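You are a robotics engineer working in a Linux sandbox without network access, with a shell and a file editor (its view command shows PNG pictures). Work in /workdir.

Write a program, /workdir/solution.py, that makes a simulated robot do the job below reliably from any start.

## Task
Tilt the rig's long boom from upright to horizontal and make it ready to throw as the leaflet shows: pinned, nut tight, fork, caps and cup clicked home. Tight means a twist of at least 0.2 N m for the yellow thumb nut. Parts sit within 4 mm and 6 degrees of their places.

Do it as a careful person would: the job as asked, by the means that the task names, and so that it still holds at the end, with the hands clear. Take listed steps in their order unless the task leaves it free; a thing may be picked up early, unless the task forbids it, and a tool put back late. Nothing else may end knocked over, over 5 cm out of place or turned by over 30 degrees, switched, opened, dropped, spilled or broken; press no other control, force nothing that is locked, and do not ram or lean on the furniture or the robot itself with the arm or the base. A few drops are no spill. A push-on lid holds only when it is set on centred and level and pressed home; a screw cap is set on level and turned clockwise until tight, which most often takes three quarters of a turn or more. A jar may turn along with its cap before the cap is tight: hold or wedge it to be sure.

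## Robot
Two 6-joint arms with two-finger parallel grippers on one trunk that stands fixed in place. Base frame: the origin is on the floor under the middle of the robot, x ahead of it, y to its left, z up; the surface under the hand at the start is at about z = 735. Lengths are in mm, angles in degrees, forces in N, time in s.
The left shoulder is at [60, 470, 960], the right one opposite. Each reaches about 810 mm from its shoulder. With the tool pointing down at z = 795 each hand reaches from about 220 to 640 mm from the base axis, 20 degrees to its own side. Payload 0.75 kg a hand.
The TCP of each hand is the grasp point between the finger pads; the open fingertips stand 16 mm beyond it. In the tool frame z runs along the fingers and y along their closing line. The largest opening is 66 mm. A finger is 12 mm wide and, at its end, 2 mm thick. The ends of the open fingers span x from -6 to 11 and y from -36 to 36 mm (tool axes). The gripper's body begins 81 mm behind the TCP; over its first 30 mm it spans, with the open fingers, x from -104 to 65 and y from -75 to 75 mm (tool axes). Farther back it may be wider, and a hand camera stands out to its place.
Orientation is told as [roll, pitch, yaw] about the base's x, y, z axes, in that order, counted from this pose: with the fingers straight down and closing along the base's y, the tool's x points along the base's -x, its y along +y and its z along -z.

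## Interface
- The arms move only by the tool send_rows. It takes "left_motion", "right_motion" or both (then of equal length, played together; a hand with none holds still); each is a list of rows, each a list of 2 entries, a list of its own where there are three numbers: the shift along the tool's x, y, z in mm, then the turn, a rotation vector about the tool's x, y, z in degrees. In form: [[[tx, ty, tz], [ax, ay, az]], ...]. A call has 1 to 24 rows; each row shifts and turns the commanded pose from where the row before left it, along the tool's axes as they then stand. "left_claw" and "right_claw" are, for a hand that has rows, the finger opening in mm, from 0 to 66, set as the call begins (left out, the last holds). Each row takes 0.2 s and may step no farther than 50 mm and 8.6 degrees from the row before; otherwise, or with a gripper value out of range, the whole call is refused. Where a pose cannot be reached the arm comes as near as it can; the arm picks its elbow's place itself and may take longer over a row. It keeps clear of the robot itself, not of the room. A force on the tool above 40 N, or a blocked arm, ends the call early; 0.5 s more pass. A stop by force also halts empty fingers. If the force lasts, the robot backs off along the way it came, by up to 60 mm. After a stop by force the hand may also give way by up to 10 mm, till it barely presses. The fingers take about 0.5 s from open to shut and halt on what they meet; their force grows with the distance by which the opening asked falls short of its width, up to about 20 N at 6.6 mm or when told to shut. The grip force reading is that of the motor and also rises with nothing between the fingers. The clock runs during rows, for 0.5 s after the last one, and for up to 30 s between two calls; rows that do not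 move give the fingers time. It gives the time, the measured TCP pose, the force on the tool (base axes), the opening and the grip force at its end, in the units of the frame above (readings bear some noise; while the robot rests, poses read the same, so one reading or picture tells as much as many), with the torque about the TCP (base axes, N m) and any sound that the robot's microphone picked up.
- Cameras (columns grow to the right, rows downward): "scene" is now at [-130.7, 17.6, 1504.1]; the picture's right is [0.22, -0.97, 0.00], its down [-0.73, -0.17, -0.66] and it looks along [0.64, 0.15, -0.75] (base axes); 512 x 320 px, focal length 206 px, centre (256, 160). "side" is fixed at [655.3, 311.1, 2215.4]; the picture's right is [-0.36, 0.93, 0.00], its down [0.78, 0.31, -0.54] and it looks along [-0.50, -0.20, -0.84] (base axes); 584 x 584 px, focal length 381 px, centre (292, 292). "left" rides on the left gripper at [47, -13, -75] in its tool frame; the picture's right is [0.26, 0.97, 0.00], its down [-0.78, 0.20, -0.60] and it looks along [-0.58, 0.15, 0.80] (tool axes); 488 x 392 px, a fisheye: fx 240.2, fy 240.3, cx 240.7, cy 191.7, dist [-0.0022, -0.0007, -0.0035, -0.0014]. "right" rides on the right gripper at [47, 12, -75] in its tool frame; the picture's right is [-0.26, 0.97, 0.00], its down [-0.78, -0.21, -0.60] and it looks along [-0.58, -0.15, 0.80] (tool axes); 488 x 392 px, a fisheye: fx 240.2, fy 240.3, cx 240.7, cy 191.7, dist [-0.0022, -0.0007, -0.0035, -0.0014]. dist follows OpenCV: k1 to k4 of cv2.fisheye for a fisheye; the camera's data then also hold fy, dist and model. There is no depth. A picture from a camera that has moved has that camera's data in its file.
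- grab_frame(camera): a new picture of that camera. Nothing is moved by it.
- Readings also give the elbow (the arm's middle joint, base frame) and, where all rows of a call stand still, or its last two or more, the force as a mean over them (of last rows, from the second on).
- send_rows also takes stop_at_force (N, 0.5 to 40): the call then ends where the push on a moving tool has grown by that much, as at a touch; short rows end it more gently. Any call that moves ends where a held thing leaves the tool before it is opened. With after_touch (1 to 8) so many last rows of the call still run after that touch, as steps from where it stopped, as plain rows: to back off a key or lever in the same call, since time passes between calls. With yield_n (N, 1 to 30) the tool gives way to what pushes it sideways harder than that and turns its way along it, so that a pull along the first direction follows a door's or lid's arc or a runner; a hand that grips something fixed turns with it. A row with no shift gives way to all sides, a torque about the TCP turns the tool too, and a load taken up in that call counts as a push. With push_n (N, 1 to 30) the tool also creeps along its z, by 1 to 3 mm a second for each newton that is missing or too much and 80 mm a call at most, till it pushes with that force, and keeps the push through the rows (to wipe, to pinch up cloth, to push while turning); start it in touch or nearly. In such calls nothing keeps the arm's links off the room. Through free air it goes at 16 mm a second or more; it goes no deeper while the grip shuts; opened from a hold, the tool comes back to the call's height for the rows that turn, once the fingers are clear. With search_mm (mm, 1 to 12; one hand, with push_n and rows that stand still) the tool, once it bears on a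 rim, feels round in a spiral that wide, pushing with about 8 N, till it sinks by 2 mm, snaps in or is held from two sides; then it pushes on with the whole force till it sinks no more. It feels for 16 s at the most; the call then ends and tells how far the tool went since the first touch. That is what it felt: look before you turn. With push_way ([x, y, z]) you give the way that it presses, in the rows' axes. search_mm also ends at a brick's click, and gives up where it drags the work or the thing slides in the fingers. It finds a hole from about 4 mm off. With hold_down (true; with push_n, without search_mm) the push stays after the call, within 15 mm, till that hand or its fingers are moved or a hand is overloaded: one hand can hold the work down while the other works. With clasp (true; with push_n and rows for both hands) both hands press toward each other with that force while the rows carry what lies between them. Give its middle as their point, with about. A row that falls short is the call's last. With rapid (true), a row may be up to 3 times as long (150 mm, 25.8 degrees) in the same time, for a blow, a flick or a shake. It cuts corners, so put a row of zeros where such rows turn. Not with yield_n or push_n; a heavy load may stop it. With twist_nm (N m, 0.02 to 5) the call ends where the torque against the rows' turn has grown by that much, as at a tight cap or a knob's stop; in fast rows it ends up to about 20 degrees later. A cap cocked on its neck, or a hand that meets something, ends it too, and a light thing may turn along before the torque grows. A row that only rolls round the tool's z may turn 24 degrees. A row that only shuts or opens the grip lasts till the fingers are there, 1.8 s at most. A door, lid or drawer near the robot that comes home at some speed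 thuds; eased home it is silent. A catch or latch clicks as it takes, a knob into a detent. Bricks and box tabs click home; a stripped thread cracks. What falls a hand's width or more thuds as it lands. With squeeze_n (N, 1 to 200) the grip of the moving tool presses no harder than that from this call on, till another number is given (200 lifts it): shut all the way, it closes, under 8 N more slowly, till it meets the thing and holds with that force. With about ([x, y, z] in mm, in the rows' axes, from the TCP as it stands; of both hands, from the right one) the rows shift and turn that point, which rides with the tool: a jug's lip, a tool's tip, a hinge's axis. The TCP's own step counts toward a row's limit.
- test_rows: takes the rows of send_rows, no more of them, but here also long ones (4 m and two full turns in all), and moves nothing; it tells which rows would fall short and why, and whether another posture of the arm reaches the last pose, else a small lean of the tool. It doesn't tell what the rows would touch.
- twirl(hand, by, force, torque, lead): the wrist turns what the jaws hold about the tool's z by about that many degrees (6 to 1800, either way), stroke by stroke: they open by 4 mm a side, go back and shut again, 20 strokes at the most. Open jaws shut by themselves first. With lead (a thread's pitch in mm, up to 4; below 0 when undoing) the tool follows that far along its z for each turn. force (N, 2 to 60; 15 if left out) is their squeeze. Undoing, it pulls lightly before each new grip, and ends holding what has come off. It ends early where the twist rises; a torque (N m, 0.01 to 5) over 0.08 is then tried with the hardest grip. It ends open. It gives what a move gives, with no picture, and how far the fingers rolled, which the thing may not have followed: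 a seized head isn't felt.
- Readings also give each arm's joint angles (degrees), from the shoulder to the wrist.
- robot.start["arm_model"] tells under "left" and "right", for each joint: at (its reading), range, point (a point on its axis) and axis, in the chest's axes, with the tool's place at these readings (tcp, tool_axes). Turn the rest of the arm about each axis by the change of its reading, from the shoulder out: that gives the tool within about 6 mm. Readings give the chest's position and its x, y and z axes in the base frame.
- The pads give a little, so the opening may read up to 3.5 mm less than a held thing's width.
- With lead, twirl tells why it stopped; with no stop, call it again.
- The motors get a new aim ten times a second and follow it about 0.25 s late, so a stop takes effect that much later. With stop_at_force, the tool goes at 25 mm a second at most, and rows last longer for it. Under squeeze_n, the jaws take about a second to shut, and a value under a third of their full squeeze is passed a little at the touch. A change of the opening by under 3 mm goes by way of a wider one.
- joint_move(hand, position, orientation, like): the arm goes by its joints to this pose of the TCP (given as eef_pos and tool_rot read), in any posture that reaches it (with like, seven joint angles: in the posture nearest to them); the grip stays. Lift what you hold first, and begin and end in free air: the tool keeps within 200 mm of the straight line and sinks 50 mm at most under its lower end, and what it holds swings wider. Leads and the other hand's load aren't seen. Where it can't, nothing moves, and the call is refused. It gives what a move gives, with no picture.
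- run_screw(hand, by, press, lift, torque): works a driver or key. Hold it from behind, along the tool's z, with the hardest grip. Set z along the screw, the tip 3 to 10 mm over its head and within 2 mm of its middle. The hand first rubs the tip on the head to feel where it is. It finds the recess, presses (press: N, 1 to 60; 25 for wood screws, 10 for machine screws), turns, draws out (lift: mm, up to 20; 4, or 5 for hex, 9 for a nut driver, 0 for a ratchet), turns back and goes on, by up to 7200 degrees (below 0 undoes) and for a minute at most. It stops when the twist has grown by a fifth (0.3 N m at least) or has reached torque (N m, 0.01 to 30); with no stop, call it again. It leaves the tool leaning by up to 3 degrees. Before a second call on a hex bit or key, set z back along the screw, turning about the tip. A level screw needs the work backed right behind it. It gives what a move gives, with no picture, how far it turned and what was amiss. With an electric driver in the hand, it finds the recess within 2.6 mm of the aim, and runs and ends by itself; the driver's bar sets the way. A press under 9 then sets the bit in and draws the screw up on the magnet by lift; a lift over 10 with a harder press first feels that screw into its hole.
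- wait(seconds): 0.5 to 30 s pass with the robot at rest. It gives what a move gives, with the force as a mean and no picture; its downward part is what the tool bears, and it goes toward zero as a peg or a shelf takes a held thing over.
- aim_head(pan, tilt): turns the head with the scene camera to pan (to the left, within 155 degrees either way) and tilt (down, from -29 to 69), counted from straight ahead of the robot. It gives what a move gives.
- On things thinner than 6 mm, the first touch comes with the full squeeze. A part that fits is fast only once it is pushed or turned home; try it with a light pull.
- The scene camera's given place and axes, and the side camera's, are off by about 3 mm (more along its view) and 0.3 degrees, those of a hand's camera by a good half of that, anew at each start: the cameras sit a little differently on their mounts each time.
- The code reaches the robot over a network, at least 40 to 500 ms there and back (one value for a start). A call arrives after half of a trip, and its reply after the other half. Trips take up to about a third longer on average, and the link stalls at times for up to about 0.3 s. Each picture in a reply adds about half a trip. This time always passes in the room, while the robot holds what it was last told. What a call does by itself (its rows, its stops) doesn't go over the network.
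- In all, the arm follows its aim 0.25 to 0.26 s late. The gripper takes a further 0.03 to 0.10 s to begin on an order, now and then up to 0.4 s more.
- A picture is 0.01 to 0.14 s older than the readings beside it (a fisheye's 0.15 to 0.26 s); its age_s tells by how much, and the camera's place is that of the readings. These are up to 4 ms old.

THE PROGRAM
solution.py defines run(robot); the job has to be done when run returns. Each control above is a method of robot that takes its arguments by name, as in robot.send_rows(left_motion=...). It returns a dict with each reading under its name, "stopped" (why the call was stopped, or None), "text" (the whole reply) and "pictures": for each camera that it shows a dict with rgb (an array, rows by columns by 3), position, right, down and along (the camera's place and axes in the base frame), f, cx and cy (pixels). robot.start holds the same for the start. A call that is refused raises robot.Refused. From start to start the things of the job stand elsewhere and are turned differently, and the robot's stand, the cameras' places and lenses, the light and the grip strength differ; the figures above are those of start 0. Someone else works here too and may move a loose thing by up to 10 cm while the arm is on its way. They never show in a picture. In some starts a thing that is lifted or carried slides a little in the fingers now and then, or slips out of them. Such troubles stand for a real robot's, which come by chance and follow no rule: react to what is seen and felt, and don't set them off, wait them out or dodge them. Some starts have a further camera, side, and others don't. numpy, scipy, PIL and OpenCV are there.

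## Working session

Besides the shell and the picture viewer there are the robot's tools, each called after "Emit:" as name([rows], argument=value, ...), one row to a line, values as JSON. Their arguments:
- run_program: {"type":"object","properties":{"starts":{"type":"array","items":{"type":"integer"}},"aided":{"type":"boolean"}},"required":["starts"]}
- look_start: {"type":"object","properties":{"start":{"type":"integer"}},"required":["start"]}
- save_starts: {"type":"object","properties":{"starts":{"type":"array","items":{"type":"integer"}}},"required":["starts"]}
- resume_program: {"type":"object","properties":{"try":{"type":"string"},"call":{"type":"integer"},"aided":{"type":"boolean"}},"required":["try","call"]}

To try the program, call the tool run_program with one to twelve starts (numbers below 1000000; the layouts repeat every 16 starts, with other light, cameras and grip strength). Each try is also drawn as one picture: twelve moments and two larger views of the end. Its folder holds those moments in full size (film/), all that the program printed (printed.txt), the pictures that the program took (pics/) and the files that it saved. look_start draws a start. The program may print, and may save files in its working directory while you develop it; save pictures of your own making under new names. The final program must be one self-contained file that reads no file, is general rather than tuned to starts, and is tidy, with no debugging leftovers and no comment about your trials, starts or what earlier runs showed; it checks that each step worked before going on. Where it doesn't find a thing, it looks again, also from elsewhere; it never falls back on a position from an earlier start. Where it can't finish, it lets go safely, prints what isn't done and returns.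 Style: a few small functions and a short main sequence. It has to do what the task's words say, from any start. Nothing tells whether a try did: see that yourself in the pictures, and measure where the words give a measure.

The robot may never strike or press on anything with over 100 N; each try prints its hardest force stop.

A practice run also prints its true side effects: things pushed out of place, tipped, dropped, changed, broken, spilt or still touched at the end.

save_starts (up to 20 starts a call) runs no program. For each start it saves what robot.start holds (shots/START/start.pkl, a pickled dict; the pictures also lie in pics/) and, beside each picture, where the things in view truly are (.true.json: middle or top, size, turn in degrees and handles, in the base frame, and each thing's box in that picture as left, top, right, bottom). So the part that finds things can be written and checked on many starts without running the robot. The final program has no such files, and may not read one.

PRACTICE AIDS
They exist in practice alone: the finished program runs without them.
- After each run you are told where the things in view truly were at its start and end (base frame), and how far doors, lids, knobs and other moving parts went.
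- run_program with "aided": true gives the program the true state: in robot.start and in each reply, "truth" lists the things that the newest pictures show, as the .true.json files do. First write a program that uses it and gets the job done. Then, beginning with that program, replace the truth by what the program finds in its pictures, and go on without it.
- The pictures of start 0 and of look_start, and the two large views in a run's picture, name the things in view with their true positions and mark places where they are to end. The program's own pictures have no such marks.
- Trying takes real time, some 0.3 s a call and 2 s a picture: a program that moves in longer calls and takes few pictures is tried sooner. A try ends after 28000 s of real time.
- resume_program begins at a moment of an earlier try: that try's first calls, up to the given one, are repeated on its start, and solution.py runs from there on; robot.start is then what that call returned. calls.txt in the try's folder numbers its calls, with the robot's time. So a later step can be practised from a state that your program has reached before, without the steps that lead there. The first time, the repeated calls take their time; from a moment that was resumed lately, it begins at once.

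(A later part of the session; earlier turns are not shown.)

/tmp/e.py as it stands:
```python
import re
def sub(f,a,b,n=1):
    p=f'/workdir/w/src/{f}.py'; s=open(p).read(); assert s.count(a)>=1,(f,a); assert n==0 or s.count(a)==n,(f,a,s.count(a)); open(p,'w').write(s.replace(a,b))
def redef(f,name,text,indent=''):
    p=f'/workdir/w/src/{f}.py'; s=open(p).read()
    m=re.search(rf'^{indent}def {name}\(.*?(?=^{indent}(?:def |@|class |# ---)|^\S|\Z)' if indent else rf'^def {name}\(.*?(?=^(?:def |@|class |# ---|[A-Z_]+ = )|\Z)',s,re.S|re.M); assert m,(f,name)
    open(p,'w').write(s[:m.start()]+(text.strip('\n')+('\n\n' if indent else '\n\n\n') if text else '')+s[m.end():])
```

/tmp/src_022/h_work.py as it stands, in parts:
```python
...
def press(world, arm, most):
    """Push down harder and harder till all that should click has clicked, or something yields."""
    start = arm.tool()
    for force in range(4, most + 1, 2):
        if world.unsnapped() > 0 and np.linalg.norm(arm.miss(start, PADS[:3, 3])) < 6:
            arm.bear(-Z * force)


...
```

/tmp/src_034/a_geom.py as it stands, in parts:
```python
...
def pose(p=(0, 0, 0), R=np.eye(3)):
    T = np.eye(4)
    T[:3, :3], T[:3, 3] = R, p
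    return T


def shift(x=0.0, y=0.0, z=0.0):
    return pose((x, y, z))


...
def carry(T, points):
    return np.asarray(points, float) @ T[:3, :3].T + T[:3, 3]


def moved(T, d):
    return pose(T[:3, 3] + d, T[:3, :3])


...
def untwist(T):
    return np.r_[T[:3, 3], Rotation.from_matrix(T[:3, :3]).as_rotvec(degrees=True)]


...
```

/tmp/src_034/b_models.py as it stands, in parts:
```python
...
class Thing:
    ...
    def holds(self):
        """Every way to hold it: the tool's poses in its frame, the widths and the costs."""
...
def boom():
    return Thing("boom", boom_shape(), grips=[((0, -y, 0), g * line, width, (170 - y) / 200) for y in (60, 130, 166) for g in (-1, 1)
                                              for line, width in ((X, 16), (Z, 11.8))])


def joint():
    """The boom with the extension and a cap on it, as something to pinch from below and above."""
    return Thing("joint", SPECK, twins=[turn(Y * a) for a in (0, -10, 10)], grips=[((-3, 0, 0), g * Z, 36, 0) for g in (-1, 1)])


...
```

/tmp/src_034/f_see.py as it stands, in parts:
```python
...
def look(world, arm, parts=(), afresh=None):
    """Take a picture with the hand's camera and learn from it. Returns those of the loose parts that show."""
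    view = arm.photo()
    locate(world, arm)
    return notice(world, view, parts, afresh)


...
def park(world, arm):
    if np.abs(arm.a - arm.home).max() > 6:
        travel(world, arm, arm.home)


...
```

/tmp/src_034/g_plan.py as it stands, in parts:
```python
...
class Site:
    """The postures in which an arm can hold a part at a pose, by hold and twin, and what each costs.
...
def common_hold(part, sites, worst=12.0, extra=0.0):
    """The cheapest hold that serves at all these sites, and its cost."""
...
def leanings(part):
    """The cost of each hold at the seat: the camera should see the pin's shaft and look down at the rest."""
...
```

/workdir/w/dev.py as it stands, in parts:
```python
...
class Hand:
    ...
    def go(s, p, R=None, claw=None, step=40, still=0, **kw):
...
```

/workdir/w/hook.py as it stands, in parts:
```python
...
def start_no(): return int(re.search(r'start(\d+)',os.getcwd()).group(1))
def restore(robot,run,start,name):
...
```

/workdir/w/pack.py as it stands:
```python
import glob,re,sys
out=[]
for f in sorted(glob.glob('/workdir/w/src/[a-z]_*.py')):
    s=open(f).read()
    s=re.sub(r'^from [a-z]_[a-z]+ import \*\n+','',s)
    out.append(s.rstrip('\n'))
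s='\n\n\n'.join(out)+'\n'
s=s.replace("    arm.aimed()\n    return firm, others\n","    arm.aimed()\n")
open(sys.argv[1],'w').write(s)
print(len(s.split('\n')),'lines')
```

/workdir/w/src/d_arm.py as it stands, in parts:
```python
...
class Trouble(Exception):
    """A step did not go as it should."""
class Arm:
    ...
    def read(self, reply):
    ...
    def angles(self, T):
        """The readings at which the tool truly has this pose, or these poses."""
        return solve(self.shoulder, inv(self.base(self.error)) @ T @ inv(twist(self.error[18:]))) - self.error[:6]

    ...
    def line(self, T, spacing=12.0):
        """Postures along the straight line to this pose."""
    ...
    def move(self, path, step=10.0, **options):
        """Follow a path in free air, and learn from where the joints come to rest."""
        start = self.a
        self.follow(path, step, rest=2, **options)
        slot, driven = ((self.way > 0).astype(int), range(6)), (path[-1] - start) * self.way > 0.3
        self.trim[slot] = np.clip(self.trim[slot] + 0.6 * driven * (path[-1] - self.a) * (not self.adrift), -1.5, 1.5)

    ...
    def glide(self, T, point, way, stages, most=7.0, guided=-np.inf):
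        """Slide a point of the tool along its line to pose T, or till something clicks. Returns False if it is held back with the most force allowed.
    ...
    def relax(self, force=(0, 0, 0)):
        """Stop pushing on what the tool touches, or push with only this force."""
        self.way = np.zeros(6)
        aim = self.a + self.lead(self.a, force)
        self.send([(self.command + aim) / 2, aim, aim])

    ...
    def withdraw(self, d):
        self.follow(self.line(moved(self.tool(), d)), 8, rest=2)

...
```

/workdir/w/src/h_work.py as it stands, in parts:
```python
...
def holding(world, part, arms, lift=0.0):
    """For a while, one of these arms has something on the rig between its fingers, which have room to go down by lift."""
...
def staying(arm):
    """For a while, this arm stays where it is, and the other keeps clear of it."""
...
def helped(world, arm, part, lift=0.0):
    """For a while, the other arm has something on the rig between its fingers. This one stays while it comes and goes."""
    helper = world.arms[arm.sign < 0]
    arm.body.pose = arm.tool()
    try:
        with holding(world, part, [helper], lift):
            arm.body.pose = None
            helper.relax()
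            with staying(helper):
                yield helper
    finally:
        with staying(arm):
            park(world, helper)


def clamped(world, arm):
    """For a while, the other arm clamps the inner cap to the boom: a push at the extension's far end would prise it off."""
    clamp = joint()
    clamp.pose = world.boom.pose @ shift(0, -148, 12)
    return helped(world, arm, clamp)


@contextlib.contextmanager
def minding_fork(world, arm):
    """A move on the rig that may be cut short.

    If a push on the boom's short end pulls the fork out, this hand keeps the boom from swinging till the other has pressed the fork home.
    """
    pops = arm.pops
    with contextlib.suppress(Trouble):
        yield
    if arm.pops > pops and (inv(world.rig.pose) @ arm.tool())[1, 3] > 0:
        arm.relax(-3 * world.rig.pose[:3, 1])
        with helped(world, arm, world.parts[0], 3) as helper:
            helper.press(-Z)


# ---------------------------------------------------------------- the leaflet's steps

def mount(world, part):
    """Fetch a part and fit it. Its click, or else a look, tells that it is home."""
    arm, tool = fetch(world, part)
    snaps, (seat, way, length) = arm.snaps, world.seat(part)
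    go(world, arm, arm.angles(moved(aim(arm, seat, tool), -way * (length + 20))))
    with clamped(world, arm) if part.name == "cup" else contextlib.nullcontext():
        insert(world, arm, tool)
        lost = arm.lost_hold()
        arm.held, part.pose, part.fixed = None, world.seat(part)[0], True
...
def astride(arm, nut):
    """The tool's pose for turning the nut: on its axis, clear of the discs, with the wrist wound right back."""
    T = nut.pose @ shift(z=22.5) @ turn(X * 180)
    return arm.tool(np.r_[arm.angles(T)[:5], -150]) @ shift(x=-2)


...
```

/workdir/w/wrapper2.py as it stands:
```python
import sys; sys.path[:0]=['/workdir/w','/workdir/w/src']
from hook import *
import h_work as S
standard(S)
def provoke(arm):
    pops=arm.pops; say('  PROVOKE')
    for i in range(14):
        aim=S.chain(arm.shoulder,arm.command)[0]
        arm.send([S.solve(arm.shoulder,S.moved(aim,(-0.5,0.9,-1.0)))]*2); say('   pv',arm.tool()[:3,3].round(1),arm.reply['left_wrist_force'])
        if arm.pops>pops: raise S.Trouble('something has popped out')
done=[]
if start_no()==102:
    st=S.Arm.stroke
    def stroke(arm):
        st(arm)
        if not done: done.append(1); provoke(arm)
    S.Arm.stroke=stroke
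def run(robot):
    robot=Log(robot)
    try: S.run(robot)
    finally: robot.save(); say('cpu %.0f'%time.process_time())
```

```bash
cd /workdir/w; python - <<'EOF'
exec(open('/tmp/e.py').read())
redef('h_work','clamped','')
redef('h_work','helped','''
def clamped(world, arm):
    """For a while, the other arm clamps the inner cap to the boom: a push at the extension's far end would prise it off."""
    helper, clamp = world.arms[arm.sign < 0], joint()
    clamp.pose = world.boom.pose @ shift(0, -148, 12)
    arm.body.pose = arm.tool()
    try:
        with holding(world, clamp, [helper]):
            arm.body.pose = None
            helper.relax()
            with staying(helper):
                yield
    finally:
        with staying(arm):
            park(world, helper)


def bear_down(world, arm):
    """Push on the inner cap with shut fingers till the fork under the boom clicks."""
    cap, tip = world.parts[3], (PAD, 0, 16)
    site = Site(world, arm, cap, cap.pose, 45 * Z, 0)
    hold = common_hold(cap, [site], 20, leanings(cap))[0]
    if hold is None:
        raise Trouble("the boom is out of reach")
    tool = moved(site.tool(hold), carry(cap.pose, 10 * Z) - carry(site.tool(hold), tip))
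    go(world, arm, arm.angles(moved(tool, 45 * Z)), 20)
    look(world, arm)
    arm.move(arm.line(moved(tool, 28 * Z)), claw=0)
    arm.glide(tool, tip, -Z, [(18, 1, 3), (0, 3, 3)], 12, 18)
    arm.withdraw(35 * Z)
    park(world, arm)
''')
sub('h_work','''        with helped(world, arm, world.parts[0], 3) as helper:
            helper.press(-Z)
''','''        with staying(arm):
            bear_down(world, world.arms[arm.sign < 0])
''')
EOF
sed -n '/^def staying/,/^def mount/p' src/h_work.py
cat > /tmp/x.py <<'EOF'
import sys; sys.path[:0]=['/workdir/w','/workdir/w/src']
from hook import *
from h_work import *
np.set_printoptions(suppress=True,linewidth=200,precision=1)
for run,s in [(34,x) for x in (103,104,106,107,108,109,110,114,38)]+[(33,x) for x in (100,101,105,95,96,97,99)]:
    W,_=restore(None,run,s,'mount9'); L,R=W.arms; nut=W.parts[9]; cap=W.parts[3]
    out=[]
    for j6 in (-150,-50,50,150):
        a=L.angles(astride(L,nut)); a[5]=j6; L.a=a; L.body.pose=L.tool()
        site=Site(W,R,cap,cap.pose,45*Z,0); h,c=common_hold(cap,[site],20,leanings(cap))
        out.append((float(round(c,1)),None if h is None else untwist(cap.holds[0][h]).round().astype(int).tolist()[4]))
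    print(s,*out)
EOF
python - < /tmp/x.py
```

```text
def staying(arm):
    """For a while, this arm stays where it is, and the other keeps clear of it."""
    arm.body.pose = arm.tool()
    try:
        yield
    finally:
        arm.body.pose = None


@contextlib.contextmanager
def clamped(world, arm):
    """For a while, the other arm clamps the inner cap to the boom: a push at the extension's far end would prise it off."""
    helper, clamp = world.arms[arm.sign < 0], joint()
    clamp.pose = world.boom.pose @ shift(0, -148, 12)
    arm.body.pose = arm.tool()
    try:
        with holding(world, clamp, [helper]):
            arm.body.pose = None
            helper.relax()
            with staying(helper):
                yield
    finally:
        with staying(arm):
            park(world, helper)


def bear_down(world, arm):
    """Push on the inner cap with shut fingers till the fork under the boom clicks."""
    cap, tip = world.parts[3], (PAD, 0, 16)
    site = Site(world, arm, cap, cap.pose, 45 * Z, 0)
    hold = common_hold(cap, [site], 20, leanings(cap))[0]
    if hold is None:
        raise Trouble("the boom is out of reach")
    tool = moved(site.tool(hold), carry(cap.pose, 10 * Z) - carry(site.tool(hold), tip))
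    go(world, arm, arm.angles(moved(tool, 45 * Z)), 20)
    look(world, arm)
    arm.move(arm.line(moved(tool, 28 * Z)), claw=0)
    arm.glide(tool, tip, -Z, [(18, 1, 3), (0, 3, 3)], 12, 18)
    arm.withdraw(35 * Z)
    park(world, arm)


@contextlib.contextmanager
def minding_fork(world, arm):
    """A move on the rig that may be cut short.

    If a push on the boom's short end pulls the fork out, this hand keeps the boom from swinging till the other has pressed the fork home.
    """
    pops = arm.pops
    with contextlib.suppress(Trouble):
        yield
    if arm.pops > pops and (inv(world.rig.pose) @ arm.tool())[1, 3] > 0:
        arm.relax(-3 * world.rig.pose[:3, 1])
        with staying(arm):
            bear_down(world, world.arms[arm.sign < 0])


# ---------------------------------------------------------------- the leaflet's steps

def mount(world, part):
103 (2.1, -150) (2.1, -150) (2.1, -150) (2.1, -150)
104 (1.9, -165) (1.9, -165) (1.9, -165) (1.9, -165)
106 (3.1, -135) (3.1, -135) (3.1, -135) (3.1, -135)
107 (3.0, -135) (3.0, -135) (3.0, -135) (3.0, -135)
108 (1.9, -165) (1.9, -165) (1.9, -165) (1.9, -165)
109 (1.7, -165) (1.7, -165) (1.7, -165) (1.7, -165)
110 (2.8, -150) (2.8, -150) (2.8, -150) (2.8, -150)
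114 (2.8, -135) (2.8, -135) (2.8, -135) (2.8, -135)
38 (1.9, -165) (1.9, -165) (1.9, -165) (1.9, -165)
100 (1.8, -165) (1.8, -165) (1.8, -165) (1.8, -165)
101 (3.1, -135) (3.1, -135) (3.1, -135) (3.1, -135)
105 (2.5, -150) (2.5, -150) (2.5, -150) (2.5, -150)
95 (2.8, -135) (2.8, -135) (2.8, -135) (2.8, -135)
96 (1.8, -165) (1.8, -165) (1.8, -165) (1.8, -165)
97 (1.9, -165) (1.9, -165) (1.9, -165) (1.9, -165)
99 (2.8, -135) (2.8, -135) (2.8, -135) (2.8, -135)
```

```bash
cd /workdir/w; python - <<'EOF'
exec(open('/tmp/e.py').read())
sub('h_work','''        arm.relax(-3 * world.rig.pose[:3, 1])
        with staying(arm):
''','''        with staying(arm), contextlib.suppress(Trouble):
            arm.relax(-3 * world.rig.pose[:3, 1])
''')
s=open('wrapper2.py').read()
s=s.replace('def run(robot):','''if start_no()==109:
    li=S.lead_in
    def lead_in(world,arm,tool):
        r=li(world,arm,tool)
        if r and arm.held.name=='nut' and not done: done.append(1); provoke(arm)
        return r
    S.lead_in=lead_in
def run(robot):''')
open('wrapper2.py','w').write(s)
EOF
python pack.py /tmp/b.py; python lint.py /tmp/b.py | grep -v 'unused local'; cp wrapper2.py ../solution.py; N=25 python - < /tmp/smoke.py; rm -rf /tmp/src_035; cp -r src /tmp/src_035; df -h /workdir | tail -1
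```

```text
2203 lines
unused globals {'run'}
{'__dict__'}
smoke ok
/dev/vda        252G  6.2G   75G   8% /
```

Emit:
run_program(starts=[102,109,111,112,113,115,116,117,118,121,126,130])

```text
start 102: the program ran to its end; ended at 480 s after 288 calls; force stops 10, the hardest at 44 N; side effects: none; picture: runs/035_start102/film.png
truly, at the start (base frame, mm): trigger pin middle [458.0, -155.0, 744.0], turned 173.0 degrees; boom extension middle [316.0, -178.0, 744.0], turned -69.0 degrees; throwing ball middle [542.0, -76.0, 769.0], turned 110.0 degrees; counterweight disc middle [326.0, -23.0, 741.0], turned -3.0 degrees; counterweight disc middle [420.0, 152.0, 741.0], turned -25.0 degrees; counterweight disc middle [358.0, 311.0, 741.0], turned 112.0 degrees; fork post middle [412.0, 6.0, 790.0], turned 45.0 degrees; locking cap middle [323.0, -290.0, 742.0], turned 66.0 degrees; locking cap middle [592.0, 296.0, 742.0], turned -178.0 degrees; ball cup middle [306.0, 62.0, 747.0], turned 153.0 degrees; yellow thumb nut middle [400.0, 225.0, 742.0], turned -59.0 degrees; rig boom middle [509.0, 49.0, 875.0], turned to 55.0 degrees (shut -8.0, open 58.0); drive motor middle [451.0, 512.0, 752.0], turned -84.0 degrees
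truly, at the end (base frame, mm): trigger pin middle [490.0, -419.0, 744.0], turned 28.0 degrees; boom extension middle [316.0, -178.0, 744.0], turned -69.0 degrees; throwing ball middle [396.0, -149.0, 761.0], turned 138.0 degrees; counterweight disc middle [326.0, -23.0, 741.0], turned -3.0 degrees; counterweight disc middle [420.0, 152.0, 741.0], turned -25.0 degrees; counterweight disc middle [358.0, 311.0, 741.0], turned 112.0 degrees; fork post middle [509.0, -25.0, 801.0], turned 90.0 degrees; locking cap middle [323.0, -290.0, 742.0], turned 66.0 degrees; locking cap middle [592.0, 296.0, 742.0], turned -178.0 degrees; ball cup middle [306.0, 62.0, 747.0], turned 153.0 degrees; yellow thumb nut middle [400.0, 225.0, 742.0], turned -59.0 degrees; red lead middle [353.0, -580.0, 738.0]; headlamp middle [382.0, 579.0, 750.0], turned -80.0 degrees; drive motor middle [451.0, 512.0, 752.0], turned -84.0 degrees; receiver block middle [378.0, 645.0, 746.0], turned -86.0 degrees; red plug middle [455.0, -528.0, 742.0], turned -90.0 degrees
truly, parts that move: rig boom turns from -8 (shut) to 58 (open) degrees: 55 at the start, 0.5 to 55 on the way, 0.5 at the end
Mishap: the right arm stopped: stopped in row 9 (right hand): the force on the tool passed its limit at 40 N (the readings are from after the stop); the commanded pose is now the measured one.
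Mishap: the right arm stopped: stopped in row 8 (right hand): the force on the tool passed its limit at 40 N (the readings are from after the stop); the commanded pose is now the measured one.
Mishap: the right arm stopped: stopped in row 8 (right hand): the force on the tool passed its limit at 42 N (the readings are from after the stop); the commanded pose is now the measured one.
Mishap: the right arm stopped: stopped in row 8 (right hand): the force on the tool passed its limit at 40 N (the readings are from after the stop); the commanded pose is now the measured one.
Mishap: the right arm stopped: stopped in row 8 (right hand): the force on the tool passed its limit at 40 N (the readings are from after the stop); the commanded pose is now the measured one.
Mishap: the right arm stopped: stopped in row 7 (right hand): the force on the tool passed its limit at 40 N (the readings are from after the stop); the commanded pose is now the measured one.
Mishap: the right arm stopped: stopped in row 7 (right hand): the force on the tool passed its limit at 40 N (the readings are from after the stop); the commanded pose is now the measured one.
Mishap: the right arm stopped: stopped in row 8 (right hand): the force on the tool passed its limit at 40 N (the readings are from after the stop); the commanded pose is now the measured one.
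Mishap: the right arm stopped: stopped in row 6 (right hand): the force on the tool passed its limit at 44 N (the readings are from after the stop); the commanded pose is now the measured one.
Mishap: the right arm stopped: stopped in row 7 (right hand): the force on the tool passed its limit at 40 N (the readings are from after the stop); the commanded pose is now the measured one.
Not done: fit the pin, fit the extension, fit the cap, fit the cap, fit the cup, fit the disc, fit the disc, fit the disc, fit the nut, tighten the nut, fit the ball.

start 109: the program ran to its end; ended at 1368 s after 876 calls; force stops 0; side effects: none; picture: runs/035_start109/film.png
truly, at the start (base frame, mm): trigger pin middle [344.0, -179.0, 744.0], turned -92.0 degrees; boom extension middle [256.0, -227.0, 744.0], turned 78.0 degrees; throwing ball middle [437.0, -81.0, 769.0], turned -86.0 degrees; counterweight disc middle [412.0, 228.0, 741.0], turned -47.0 degrees; counterweight disc middle [259.0, 46.0, 741.0], turned 86.0 degrees; counterweight disc middle [324.0, 136.0, 741.0], turned -134.0 degrees; fork post middle [441.0, -317.0, 790.0], turned 100.0 degrees; locking cap middle [388.0, 159.0, 742.0], turned -73.0 degrees; locking cap middle [524.0, -174.0, 742.0], turned -66.0 degrees; ball cup middle [444.0, -403.0, 747.0], turned 99.0 degrees; yellow thumb nut middle [497.0, 165.0, 742.0], turned -17.0 degrees; rig boom middle [459.0, 49.0, 875.0], turned to 55.0 degrees (shut -8.0, open 58.0); boom leaflet middle [667.0, 3.0, 868.0], turned -94.0 degrees
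truly, at the end (base frame, mm): trigger pin middle [452.0, -25.0, 846.0], turned -89.0 degrees; boom extension middle [459.0, -142.0, 854.0], turned -90.0 degrees; throwing ball middle [458.0, -207.0, 896.0], turned 39.0 degrees; counterweight disc middle [458.0, 140.0, 861.0], turned -20.0 degrees; counterweight disc middle [459.0, 141.0, 873.0], turned 152.0 degrees; counterweight disc middle [458.0, 141.0, 849.0], turned -121.0 degrees; fork post middle [459.0, -25.0, 801.0], turned 91.0 degrees; locking cap middle [459.0, -73.0, 861.0], turned -49.0 degrees; ball cup middle [458.0, -208.0, 868.0], turned -33.0 degrees; yellow thumb nut middle [459.0, 141.0, 886.0], turned -49.0 degrees; headlamp middle [332.0, 579.0, 750.0], turned -80.0 degrees; red lead middle [303.0, -580.0, 738.0]; drive motor middle [401.0, 511.0, 752.0], turned -84.0 degrees; red plug middle [405.0, -528.0, 742.0], turned -90.0 degrees; receiver block middle [328.0, 645.0, 746.0], turned -86.0 degrees; red plug middle [405.0, -632.0, 742.0], turned -90.0 degrees
truly, parts that move: rig boom turns from -8 (shut) to 58 (open) degrees: 55 at the start, -0.2 to 55.1 on the way, 1 at the end
The boom is ready to throw.

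start 111: the program ran to its end; ended at 1269 s after 825 calls; force stops 0; side effects: none; picture: runs/035_start111/film.png
truly, at the start (base frame, mm): trigger pin middle [547.0, -65.0, 744.0], turned -15.0 degrees; boom extension middle [340.0, -163.0, 744.0], turned -97.0 degrees; throwing ball middle [442.0, 91.0, 761.0], turned -165.0 degrees; counterweight disc middle [439.0, 337.0, 741.0], turned 141.0 degrees; counterweight disc middle [431.0, -5.0, 741.0], turned 172.0 degrees; counterweight disc middle [416.0, 191.0, 741.0], turned 179.0 degrees; fork post middle [549.0, -323.0, 790.0], turned -90.0 degrees; locking cap middle [278.0, 112.0, 742.0], turned -115.0 degrees; locking cap middle [364.0, 92.0, 742.0], turned -72.0 degrees; ball cup middle [466.0, -125.0, 747.0], turned -113.0 degrees; yellow thumb nut middle [340.0, 172.0, 742.0], turned 51.0 degrees; rig boom middle [509.0, 149.0, 875.0], turned to 55.0 degrees (shut -8.0, open 58.0); red plug middle [455.0, -428.0, 742.0], turned -90.0 degrees; red lead middle [353.0, -480.0, 738.0]; red plug middle [455.0, -532.0, 742.0], turned -90.0 degrees
truly, at the end (base frame, mm): trigger pin middle [501.0, 75.0, 846.0], turned -90.0 degrees; boom extension middle [509.0, -41.0, 854.0], turned -90.0 degrees; throwing ball middle [508.0, -107.0, 896.0], turned 165.0 degrees; counterweight disc middle [509.0, 240.0, 849.0], turned -174.0 degrees; counterweight disc middle [509.0, 241.0, 873.0], turned 110.0 degrees; counterweight disc middle [508.0, 241.0, 861.0], turned 59.0 degrees; fork post middle [509.0, 75.0, 801.0], turned -90.0 degrees; ball cup middle [508.0, -108.0, 868.0], turned -99.0 degrees; yellow thumb nut middle [509.0, 241.0, 886.0], turned 16.0 degrees; red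 lead middle [353.0, -480.0, 738.0]; red plug middle [455.0, -532.0, 742.0], turned -90.0 degrees; drive motor middle [451.0, 611.0, 752.0], turned -84.0 degrees; headlamp middle [382.0, 679.0, 750.0], turned -80.0 degrees; red plug middle [455.0, -428.0, 742.0], turned -90.0 degrees; blue plug middle [457.0, -598.0, 742.0], turned -90.0 degrees; receiver block middle [378.0, 745.0, 746.0], turned -86.0 degrees
truly, parts that move: rig boom turns from -8 (shut) to 58 (open) degrees: 55 at the start, -0.2 to 55 on the way, 1 at the end
Mishap: the disc has moved.
The boom is ready to throw.

start 112: the program ran to its end; ended at 1695 s after 891 calls; force stops 0; side effects: none; picture: runs/035_start112/film.png
truly, at the start (base frame, mm): trigger pin middle [543.0, -321.0, 744.0], turned -45.0 degrees; boom extension middle [346.0, -175.0, 744.0], turned 34.0 degrees; throwing ball middle [413.0, -18.0, 761.0], turned -84.0 degrees; counterweight disc middle [484.0, -135.0, 741.0], turned 76.0 degrees; counterweight disc middle [477.0, 223.0, 741.0], turned 48.0 degrees; counterweight disc middle [336.0, 130.0, 741.0], turned -116.0 degrees; fork post middle [541.0, -173.0, 790.0], turned 99.0 degrees; locking cap middle [406.0, 251.0, 742.0], turned -78.0 degrees; locking cap middle [383.0, 203.0, 742.0], turned -135.0 degrees; ball cup middle [317.0, -13.0, 747.0], turned -176.0 degrees; yellow thumb nut middle [434.0, 134.0, 742.0], turned 129.0 degrees; rig boom middle [509.0, 49.0, 875.0], turned to 55.0 degrees (shut -8.0, open 58.0); boom leaflet middle [747.0, 61.0, 868.0], turned -94.0 degrees
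truly, at the end (base frame, mm): trigger pin middle [502.0, -25.0, 846.0], turned -89.0 degrees; boom extension middle [508.0, -141.0, 854.0], turned -91.0 degrees; throwing ball middle [506.0, -207.0, 896.0], turned -122.0 degrees; counterweight disc middle [509.0, 140.0, 873.0], turned -48.0 degrees; counterweight disc middle [508.0, 140.0, 861.0], turned 70.0 degrees; counterweight disc middle [509.0, 140.0, 849.0], turned -30.0 degrees; fork post middle [509.0, -25.0, 801.0], turned 91.0 degrees; locking cap middle [509.0, -73.0, 861.0], turned -65.0 degrees; locking cap middle [509.0, -109.0, 861.0], turned -1.0 degrees; ball cup middle [507.0, -208.0, 868.0], turned 124.0 degrees; yellow thumb nut middle [509.0, 141.0, 886.0], turned 7.0 degrees; headlamp middle [382.0, 579.0, 750.0], turned -80.0 degrees; red lead middle [353.0, -580.0, 738.0]; drive motor middle [451.0, 511.0, 752.0], turned -84.0 degrees; receiver block middle [378.0, 645.0, 746.0], turned -86.0 degrees; red plug middle [455.0, -528.0, 742.0], turned -90.0 degrees
truly, parts that move: rig boom turns from -8 (shut) to 58 (open) degrees: 55 at the start, -0.2 to 55 on the way, 1 at the end
Mishap: the cap has moved.
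The boom is ready to throw.

start 113: the program ran to its end; ended at 1569 s after 806 calls; force stops 0; side effects: none; picture: runs/035_start113/film.png
truly, at the start (base frame, mm): trigger pin middle [451.0, -122.0, 744.0], turned 5.0 degrees; boom extension middle [326.0, -171.0, 744.0], turned -80.0 degrees; throwing ball middle [317.0, -439.0, 761.0], turned 59.0 degrees; counterweight disc middle [413.0, 73.0, 741.0], turned -61.0 degrees; counterweight disc middle [329.0, 50.0, 741.0], turned 159.0 degrees; counterweight disc middle [494.0, 285.0, 741.0], turned -101.0 degrees; fork post middle [478.0, -208.0, 790.0], turned 18.0 degrees; locking cap middle [425.0, 9.0, 742.0], turned 90.0 degrees; locking cap middle [400.0, -99.0, 742.0], turned -155.0 degrees; ball cup middle [422.0, 165.0, 747.0], turned 83.0 degrees; yellow thumb nut middle [313.0, 277.0, 742.0], turned 28.0 degrees; rig boom middle [509.0, 49.0, 875.0], turned to 55.0 degrees (shut -8.0, open 58.0); red plug middle [455.0, -528.0, 742.0], turned -90.0 degrees; boom leaflet middle [756.0, -158.0, 868.0], turned -82.0 degrees
truly, at the end (base frame, mm): trigger pin middle [502.0, -25.0, 846.0], turned -90.0 degrees; boom extension middle [509.0, -141.0, 854.0], turned -90.0 degrees; throwing ball middle [508.0, -207.0, 897.0], turned 165.0 degrees; counterweight disc middle [509.0, 141.0, 873.0], turned -172.0 degrees; counterweight disc middle [509.0, 141.0, 861.0], turned -137.0 degrees; counterweight disc middle [509.0, 141.0, 849.0], turned -21.0 degrees; fork post middle [509.0, -25.0, 801.0], turned 89.0 degrees; ball cup middle [508.0, -207.0, 868.0], turned 56.0 degrees; yellow thumb nut middle [509.0, 141.0, 886.0], turned 85.0 degrees; headlamp middle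 [382.0, 579.0, 750.0], turned -80.0 degrees; red lead middle [353.0, -580.0, 738.0]; drive motor middle [451.0, 512.0, 752.0], turned -84.0 degrees; receiver block middle [378.0, 645.0, 746.0], turned -86.0 degrees; red plug middle [455.0, -528.0, 742.0], turned -90.0 degrees; red plug middle [455.0, -632.0, 742.0], turned -90.0 degrees; green cargo ball middle [563.0, 478.0, 769.0], turned 90.0 degrees
truly, parts that move: rig boom turns from -8 (shut) to 58 (open) degrees: 55 at the start, -0.2 to 55.4 on the way, 1 at the end
The boom is ready to throw.

start 115: the program ran to its end; ended at 1338 s after 855 calls; force stops 0; side effects: none; picture: runs/035_start115/film.png
truly, at the start (base frame, mm): trigger pin middle [308.0, -15.0, 744.0], turned -88.0 degrees; boom extension middle [290.0, -155.0, 744.0], turned -101.0 degrees; throwing ball middle [324.0, 151.0, 761.0], turned -171.0 degrees; counterweight disc middle [368.0, 51.0, 741.0], turned 36.0 degrees; counterweight disc middle [298.0, 334.0, 741.0], turned -163.0 degrees; counterweight disc middle [433.0, 366.0, 741.0], turned -53.0 degrees; fork post middle [363.0, -31.0, 790.0], turned 3.0 degrees; locking cap middle [402.0, 291.0, 742.0], turned 43.0 degrees; locking cap middle [440.0, 26.0, 742.0], turned -25.0 degrees; ball cup middle [388.0, -324.0, 747.0], turned 167.0 degrees; yellow thumb nut middle [526.0, 233.0, 742.0], turned 151.0 degrees; rig boom middle [459.0, 199.0, 875.0], turned to 55.0 degrees (shut -8.0, open 58.0); boom leaflet middle [681.0, 205.0, 868.0], turned -86.0 degrees
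truly, at the end (base frame, mm): trigger pin middle [452.0, 125.0, 846.0], turned -90.0 degrees; boom extension middle [459.0, 9.0, 854.0], turned -90.0 degrees; throwing ball middle [458.0, -57.0, 896.0], turned 41.0 degrees; counterweight disc middle [459.0, 291.0, 873.0], turned 141.0 degrees; counterweight disc middle [459.0, 291.0, 849.0], turned -121.0 degrees; counterweight disc middle [459.0, 291.0, 861.0], turned -1.0 degrees; fork post middle [459.0, 125.0, 801.0], turned 90.0 degrees; locking cap middle [459.0, 78.0, 861.0], turned -53.0 degrees; locking cap middle [459.0, 42.0, 861.0], turned 76.0 degrees; ball cup middle [458.0, -57.0, 868.0], turned -15.0 degrees; yellow thumb nut middle [459.0, 291.0, 886.0], turned -77.0 degrees; red lead middle [303.0, -430.0, 738.0]; red plug middle [405.0, -482.0, 742.0], turned -90.0 degrees; blue plug middle [407.0, -548.0, 742.0], turned -90.0 degrees; red plug middle [405.0, -378.0, 742.0], turned -90.0 degrees; drive motor middle [401.0, 662.0, 752.0], turned -84.0 degrees
truly, parts that move: rig boom turns from -8 (shut) to 58 (open) degrees: 55 at the start, -0.3 to 55 on the way, 1 at the end
Mishap: the disc has moved.
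The boom is ready to throw.

start 116: the program ran to its end; ended at 1294 s after 751 calls; force stops 0; side effects: none; picture: runs/035_start116/film.png
truly, at the start (base frame, mm): trigger pin middle [409.0, -181.0, 744.0], turned -161.0 degrees; boom extension middle [298.0, -64.0, 744.0], turned 69.0 degrees; throwing ball middle [463.0, -412.0, 761.0], turned 90.0 degrees; counterweight disc middle [253.0, 82.0, 741.0], turned 77.0 degrees; counterweight disc middle [404.0, 321.0, 741.0], turned 114.0 degrees; counterweight disc middle [282.0, 302.0, 741.0], turned 59.0 degrees; fork post middle [534.0, -122.0, 790.0], turned -121.0 degrees; locking cap middle [266.0, 173.0, 742.0], turned -64.0 degrees; locking cap middle [402.0, -25.0, 742.0], turned -158.0 degrees; ball cup middle [339.0, 96.0, 747.0], turned 114.0 degrees; yellow thumb nut middle [366.0, 164.0, 742.0], turned -179.0 degrees; rig boom middle [459.0, 99.0, 875.0], turned to 55.0 degrees (shut -8.0, open 58.0)
truly, at the end (base frame, mm): trigger pin middle [451.0, 25.0, 846.0], turned -90.0 degrees; boom extension middle [458.0, -91.0, 854.0], turned -91.0 degrees; throwing ball middle [456.0, -157.0, 896.0], turned -144.0 degrees; counterweight disc middle [459.0, 191.0, 873.0], turned 148.0 degrees; counterweight disc middle [459.0, 191.0, 849.0], turned 153.0 degrees; counterweight disc middle [458.0, 191.0, 861.0], turned 126.0 degrees; fork post middle [459.0, 25.0, 801.0], turned -90.0 degrees; locking cap middle [459.0, -59.0, 861.0], turned -3.0 degrees; locking cap middle [459.0, -23.0, 861.0], turned 111.0 degrees; ball cup middle [457.0, -158.0, 868.0], turned 88.0 degrees; yellow thumb nut middle [459.0, 191.0, 886.0], turned -24.0 degrees; red lead middle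 [303.0, -530.0, 738.0]; drive motor middle [401.0, 561.0, 752.0], turned -84.0 degrees; headlamp middle [332.0, 629.0, 750.0], turned -80.0 degrees; red plug middle [405.0, -478.0, 742.0], turned -90.0 degrees; red plug middle [405.0, -582.0, 742.0], turned -90.0 degrees
truly, parts that move: rig boom turns from -8 (shut) to 58 (open) degrees: 55 at the start, -0.2 to 55 on the way, 1 at the end
Mishap: the ball is not where it was.
The boom is ready to throw.

start 117: the program ran to its end; ended at 1424 s after 820 calls; force stops 0; side effects: none; picture: runs/035_start117/film.png
truly, at the start (base frame, mm): trigger pin middle [485.0, 131.0, 744.0], turned -164.0 degrees; boom extension middle [357.0, -134.0, 744.0], turned -85.0 degrees; throwing ball middle [514.0, -102.0, 761.0], turned -137.0 degrees; counterweight disc middle [435.0, 328.0, 741.0], turned 118.0 degrees; counterweight disc middle [379.0, 199.0, 741.0], turned 14.0 degrees; counterweight disc middle [449.0, 418.0, 741.0], turned 117.0 degrees; fork post middle [458.0, -173.0, 798.0], turned -172.0 degrees; locking cap middle [486.0, 190.0, 742.0], turned 31.0 degrees; locking cap middle [490.0, 27.0, 742.0], turned 24.0 degrees; ball cup middle [436.0, 17.0, 747.0], turned 102.0 degrees; yellow thumb nut middle [533.0, 272.0, 742.0], turned -40.0 degrees; rig boom middle [559.0, 149.0, 875.0], turned to 55.0 degrees (shut -8.0, open 58.0)
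truly, at the end (base frame, mm): trigger pin middle [551.0, 75.0, 846.0], turned -90.0 degrees; boom extension middle [558.0, -41.0, 854.0], turned -91.0 degrees; throwing ball middle [557.0, -107.0, 896.0], turned -87.0 degrees; counterweight disc middle [558.0, 241.0, 861.0], turned -164.0 degrees; counterweight disc middle [559.0, 241.0, 849.0], turned 124.0 degrees; counterweight disc middle [558.0, 241.0, 873.0], turned -141.0 degrees; fork post middle [559.0, 75.0, 801.0], turned 90.0 degrees; ball cup middle [557.0, -108.0, 867.0], turned 155.0 degrees; yellow thumb nut middle [559.0, 241.0, 886.0], turned 80.0 degrees; red lead middle [403.0, -480.0, 738.0]; headlamp middle [432.0, 679.0, 750.0], turned -80.0 degrees; red plug middle [505.0, -532.0, 742.0], turned -90.0 degrees; drive motor middle [501.0, 611.0, 752.0], turned -84.0 degrees; red plug middle [505.0, -428.0, 742.0], turned -90.0 degrees; blue plug middle [507.0, -598.0, 742.0], turned -90.0 degrees; receiver block middle [428.0, 745.0, 746.0], turned -86.0 degrees
truly, parts that move: rig boom turns from -8 (shut) to 58 (open) degrees: 55 at the start, -0.2 to 55 on the way, 1 at the end
Mishap: the ball is not where it was.
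The boom is ready to throw.

start 118: the program ran to its end; ended at 1253 s after 854 calls; force stops 0; side effects: cart ball green was pushed out of place; picture: runs/035_start118/film.png
truly, at the start (base frame, mm): trigger pin middle [458.0, -155.0, 744.0], turned 173.0 degrees; boom extension middle [316.0, -178.0, 744.0], turned -69.0 degrees; throwing ball middle [542.0, -76.0, 769.0], turned 110.0 degrees; counterweight disc middle [326.0, -23.0, 741.0], turned -3.0 degrees; counterweight disc middle [420.0, 152.0, 741.0], turned -25.0 degrees; counterweight disc middle [358.0, 311.0, 741.0], turned 112.0 degrees; fork post middle [412.0, 6.0, 790.0], turned 45.0 degrees; locking cap middle [323.0, -290.0, 742.0], turned 66.0 degrees; ball cup middle [306.0, 62.0, 747.0], turned 153.0 degrees; yellow thumb nut middle [400.0, 225.0, 742.0], turned -59.0 degrees; rig boom middle [509.0, 49.0, 875.0], turned to 55.0 degrees (shut -8.0, open 58.0); boom leaflet middle [725.0, 29.0, 868.0], turned -80.0 degrees
truly, at the end (base frame, mm): trigger pin middle [502.0, -25.0, 845.0], turned -89.0 degrees; boom extension middle [509.0, -141.0, 849.0], turned -90.0 degrees; throwing ball middle [525.0, -391.0, 761.0], turned -31.0 degrees; counterweight disc middle [326.0, -23.0, 741.0], turned -3.0 degrees; counterweight disc middle [420.0, 152.0, 741.0], turned -25.0 degrees; counterweight disc middle [358.0, 311.0, 741.0], turned 112.0 degrees; fork post middle [509.0, -25.0, 801.0], turned 91.0 degrees; locking cap middle [323.0, -290.0, 742.0], turned 66.0 degrees; ball cup middle [306.0, 62.0, 747.0], turned 153.0 degrees; yellow thumb nut middle [400.0, 225.0, 742.0], turned -59.0 degrees; headlamp middle [382.0, 579.0, 750.0], turned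 -80.0 degrees; red lead middle [353.0, -580.0, 738.0]; drive motor middle [451.0, 512.0, 752.0], turned -83.0 degrees; receiver block middle [378.0, 645.0, 746.0], turned -86.0 degrees; red plug middle [455.0, -528.0, 742.0], turned -90.0 degrees; green cargo ball middle [465.0, 372.0, 761.0], turned 15.0 degrees
truly, parts that move: rig boom turns from -8 (shut) to 58 (open) degrees: 55 at the start, -0.2 to 55 on the way, -0.1 at the end
Mishap: the cap was hemmed in.
Mishap: the cap is out of reach.
Mishap: the cap is out of reach.
Mishap: the cap is out of reach.
Mishap: the cap is out of reach.
Mishap: the cap is out of reach.
Mishap: the cap is out of reach.
Mishap: the pin does not go in.
Mishap: the cap is out of reach.
Mishap: the cap is out of reach.
Mishap: the cap is out of reach.
Mishap: the cap is out of reach.
Mishap: the cap is out of reach.
Mishap: the cap is out of reach.
Mishap: the cap is out of reach.
Mishap: the cap is out of reach.
Mishap: the cap is out of reach.
Mishap: the cap is out of reach.
Not done: fit the cap, fit the cup, fit the disc, fit the disc, fit the disc, fit the nut, tighten the nut, fit the ball.

start 121: the program ran to its end; ended at 1902 s after 982 calls; force stops 0; side effects: none; picture: runs/035_start121/film.png
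truly, at the start (base frame, mm): trigger pin middle [474.0, -96.0, 744.0], turned -19.0 degrees; boom extension middle [321.0, -158.0, 744.0], turned -88.0 degrees; throwing ball middle [477.0, -294.0, 761.0], turned 163.0 degrees; counterweight disc middle [364.0, -30.0, 741.0], turned -79.0 degrees; counterweight disc middle [565.0, 348.0, 741.0], turned -72.0 degrees; counterweight disc middle [367.0, 199.0, 741.0], turned -73.0 degrees; fork post middle [506.0, -359.0, 790.0], turned 101.0 degrees; locking cap middle [458.0, 158.0, 742.0], turned 31.0 degrees; locking cap middle [429.0, -75.0, 742.0], turned -146.0 degrees; ball cup middle [369.0, 124.0, 747.0], turned 15.0 degrees; yellow thumb nut middle [281.0, 319.0, 742.0], turned -165.0 degrees; rig boom middle [509.0, 149.0, 875.0], turned to 55.0 degrees (shut -8.0, open 58.0)
truly, at the end (base frame, mm): trigger pin middle [501.0, 75.0, 846.0], turned -89.0 degrees; boom extension middle [508.0, -41.0, 854.0], turned -91.0 degrees; throwing ball middle [507.0, -107.0, 896.0], turned -15.0 degrees; counterweight disc middle [510.0, 240.0, 861.0], turned -129.0 degrees; counterweight disc middle [510.0, 241.0, 873.0], turned -58.0 degrees; counterweight disc middle [508.0, 241.0, 849.0], turned -71.0 degrees; fork post middle [509.0, 75.0, 801.0], turned -89.0 degrees; ball cup middle [507.0, -107.0, 868.0], turned -13.0 degrees; yellow thumb nut middle [509.0, 241.0, 886.0], turned -4.0 degrees; red lead middle [353.0, -480.0, 738.0]; red plug middle [455.0, -532.0, 742.0], turned -90.0 degrees; drive motor middle [451.0, 612.0, 752.0], turned -84.0 degrees; headlamp middle [382.0, 679.0, 750.0], turned -80.0 degrees; red plug middle [455.0, -428.0, 742.0], turned -90.0 degrees; blue plug middle [457.0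, -598.0, 742.0], turned -90.0 degrees; receiver block middle [378.0, 745.0, 746.0], turned -86.0 degrees
truly, parts that move: rig boom turns from -8 (shut) to 58 (open) degrees: 55 at the start, -0.3 to 55 on the way, 1 at the end
Mishap: the cap was hemmed in.
Mishap: the cap has moved.
Mishap: the cap is out of reach.
Mishap: the cap is out of reach.
Mishap: the cap is out of reach.
Mishap: the cap is out of reach.
Mishap: the cap is out of reach.
Mishap: the left arm stopped: stopped in row 1 (left hand): the held thing left the tool; the commanded pose is now the measured one.
Mishap: the cap is out of reach.
Mishap: the cap is out of reach.
Mishap: the cap has moved.
Mishap: the cap is out of reach.
Mishap: the cap is out of reach.
Mishap: there is no room round the disc.
The boom is ready to throw.

start 126: the program ran to its end; ended at 1209 s after 671 calls; force stops 0; side effects: none; picture: runs/035_start126/film.png
truly, at the start (base frame, mm): trigger pin middle [522.0, -180.0, 744.0], turned -30.0 degrees; boom extension middle [417.0, -336.0, 744.0], turned -25.0 degrees; throwing ball middle [512.0, 36.0, 769.0], turned -77.0 degrees; counterweight disc middle [610.0, -25.0, 741.0], turned -42.0 degrees; counterweight disc middle [379.0, 21.0, 741.0], turned 99.0 degrees; counterweight disc middle [359.0, 135.0, 741.0], turned 157.0 degrees; fork post middle [290.0, -73.0, 790.0], turned 57.0 degrees; locking cap middle [340.0, 195.0, 742.0], turned -29.0 degrees; locking cap middle [471.0, -49.0, 742.0], turned -123.0 degrees; ball cup middle [592.0, -159.0, 747.0], turned -73.0 degrees; yellow thumb nut middle [402.0, 321.0, 742.0], turned -171.0 degrees; rig boom middle [509.0, 149.0, 875.0], turned to 55.0 degrees (shut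 -8.0, open 58.0)
truly, at the end (base frame, mm): trigger pin middle [502.0, 75.0, 846.0], turned -93.0 degrees; boom extension middle [508.0, -41.0, 853.0], turned -91.0 degrees; throwing ball middle [309.0, -219.0, 761.0], turned -44.0 degrees; counterweight disc middle [665.0, 13.0, 741.0], turned -41.0 degrees; counterweight disc middle [509.0, 240.0, 861.0], turned 75.0 degrees; counterweight disc middle [509.0, 241.0, 849.0], turned 156.0 degrees; fork post middle [509.0, 75.0, 801.0], turned -92.0 degrees; locking cap middle [509.0, -9.0, 861.0], turned 28.0 degrees; locking cap middle [509.0, 27.0, 861.0], turned 158.0 degrees; ball cup middle [506.0, -107.0, 868.0], turned -76.0 degrees; red lead middle [353.0, -480.0, 738.0]; drive motor middle [451.0, 611.0, 752.0], turned -84.0 degrees; red plug middle [455.0, -532.0, 742.0], turned -90.0 degrees; headlamp middle [382.0, 679.0, 750.0], turned -80.0 degrees; red plug middle [455.0, -428.0, 742.0], turned -90.0 degrees; blue plug middle [457.0, -598.0, 742.0], turned -90.0 degrees
truly, parts that move: rig boom turns from -8 (shut) to 58 (open) degrees: 55 at the start, -0.2 to 55 on the way, 0.9 at the end
Mishap: the disc is not between the fingers.
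Mishap: the disc is not where it was.
Mishap: the disc was hemmed in.
Mishap: the disc is out of reach.
Mishap: the disc is out of reach.
Mishap: the disc is out of reach.
Mishap: the disc is out of reach.
Mishap: the disc is out of reach.
Mishap: the disc is out of reach.
Mishap: the disc is out of reach.
Mishap: the disc is out of reach.
Mishap: the disc is out of reach.
Mishap: the disc is out of reach.
Mishap: the disc is out of reach.
Mishap: the disc is out of reach.
Mishap: the disc is out of reach.
Mishap: the disc is out of reach.
Not done: fit the disc, fit the nut, tighten the nut, fit the ball.

start 130: the program ran to its end; ended at 1365 s after 884 calls; force stops 0; side effects: none; picture: runs/035_start130/film.png
truly, at the start (base frame, mm): trigger pin middle [395.0, -105.0, 744.0], turned 163.0 degrees; boom extension middle [410.0, -382.0, 744.0], turned -52.0 degrees; throwing ball middle [353.0, -181.0, 761.0], turned 94.0 degrees; counterweight disc middle [459.0, 294.0, 741.0], turned -3.0 degrees; counterweight disc middle [603.0, 317.0, 741.0], turned -108.0 degrees; counterweight disc middle [465.0, 173.0, 741.0], turned -71.0 degrees; fork post middle [518.0, -79.0, 790.0], turned -67.0 degrees; locking cap middle [449.0, -5.0, 742.0], turned -161.0 degrees; locking cap middle [570.0, -252.0, 742.0], turned 46.0 degrees; ball cup middle [485.0, 59.0, 747.0], turned -137.0 degrees; yellow thumb nut middle [356.0, 102.0, 742.0], turned 49.0 degrees; rig boom middle [559.0, 99.0, 875.0], turned to 55.0 degrees (shut -8.0, open 58.0); red plug middle [505.0, -478.0, 742.0], turned -90.0 degrees; red lead middle [403.0, -530.0, 738.0]
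truly, at the end (base frame, mm): trigger pin middle [552.0, 25.0, 846.0], turned -93.0 degrees; boom extension middle [558.0, -91.0, 854.0], turned -91.0 degrees; throwing ball middle [556.0, -157.0, 897.0], turned -86.0 degrees; counterweight disc middle [559.0, 191.0, 849.0], turned 80.0 degrees; counterweight disc middle [558.0, 191.0, 861.0], turned -112.0 degrees; counterweight disc middle [559.0, 191.0, 873.0], turned -171.0 degrees; fork post middle [559.0, 25.0, 801.0], turned -93.0 degrees; locking cap middle [559.0, -23.0, 861.0], turned -84.0 degrees; ball cup middle [556.0, -157.0, 868.0], turned -71.0 degrees; yellow thumb nut middle [559.0, 191.0, 886.0], turned 60.0 degrees; red lead middle [402.0, -530.0, 738.0]; headlamp middle [432.0, 629.0, 750.0], turned -80.0 degrees; drive motor middle [501.0, 561.0, 752.0], turned -84.0 degrees; red plug middle [505.0, -478.0, 742.0], turned -91.0 degrees; receiver block middle [428.0, 695.0, 746.0], turned -86.0 degrees; red plug middle [505.0, -582.0, 742.0], turned -90.0 degrees
truly, parts that move: rig boom turns from -8 (shut) to 58 (open) degrees: 55 at the start, -0.3 to 55.1 on the way, 1 at the end
Mishap: the pin is not where it was.
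The boom is ready to throw.
```

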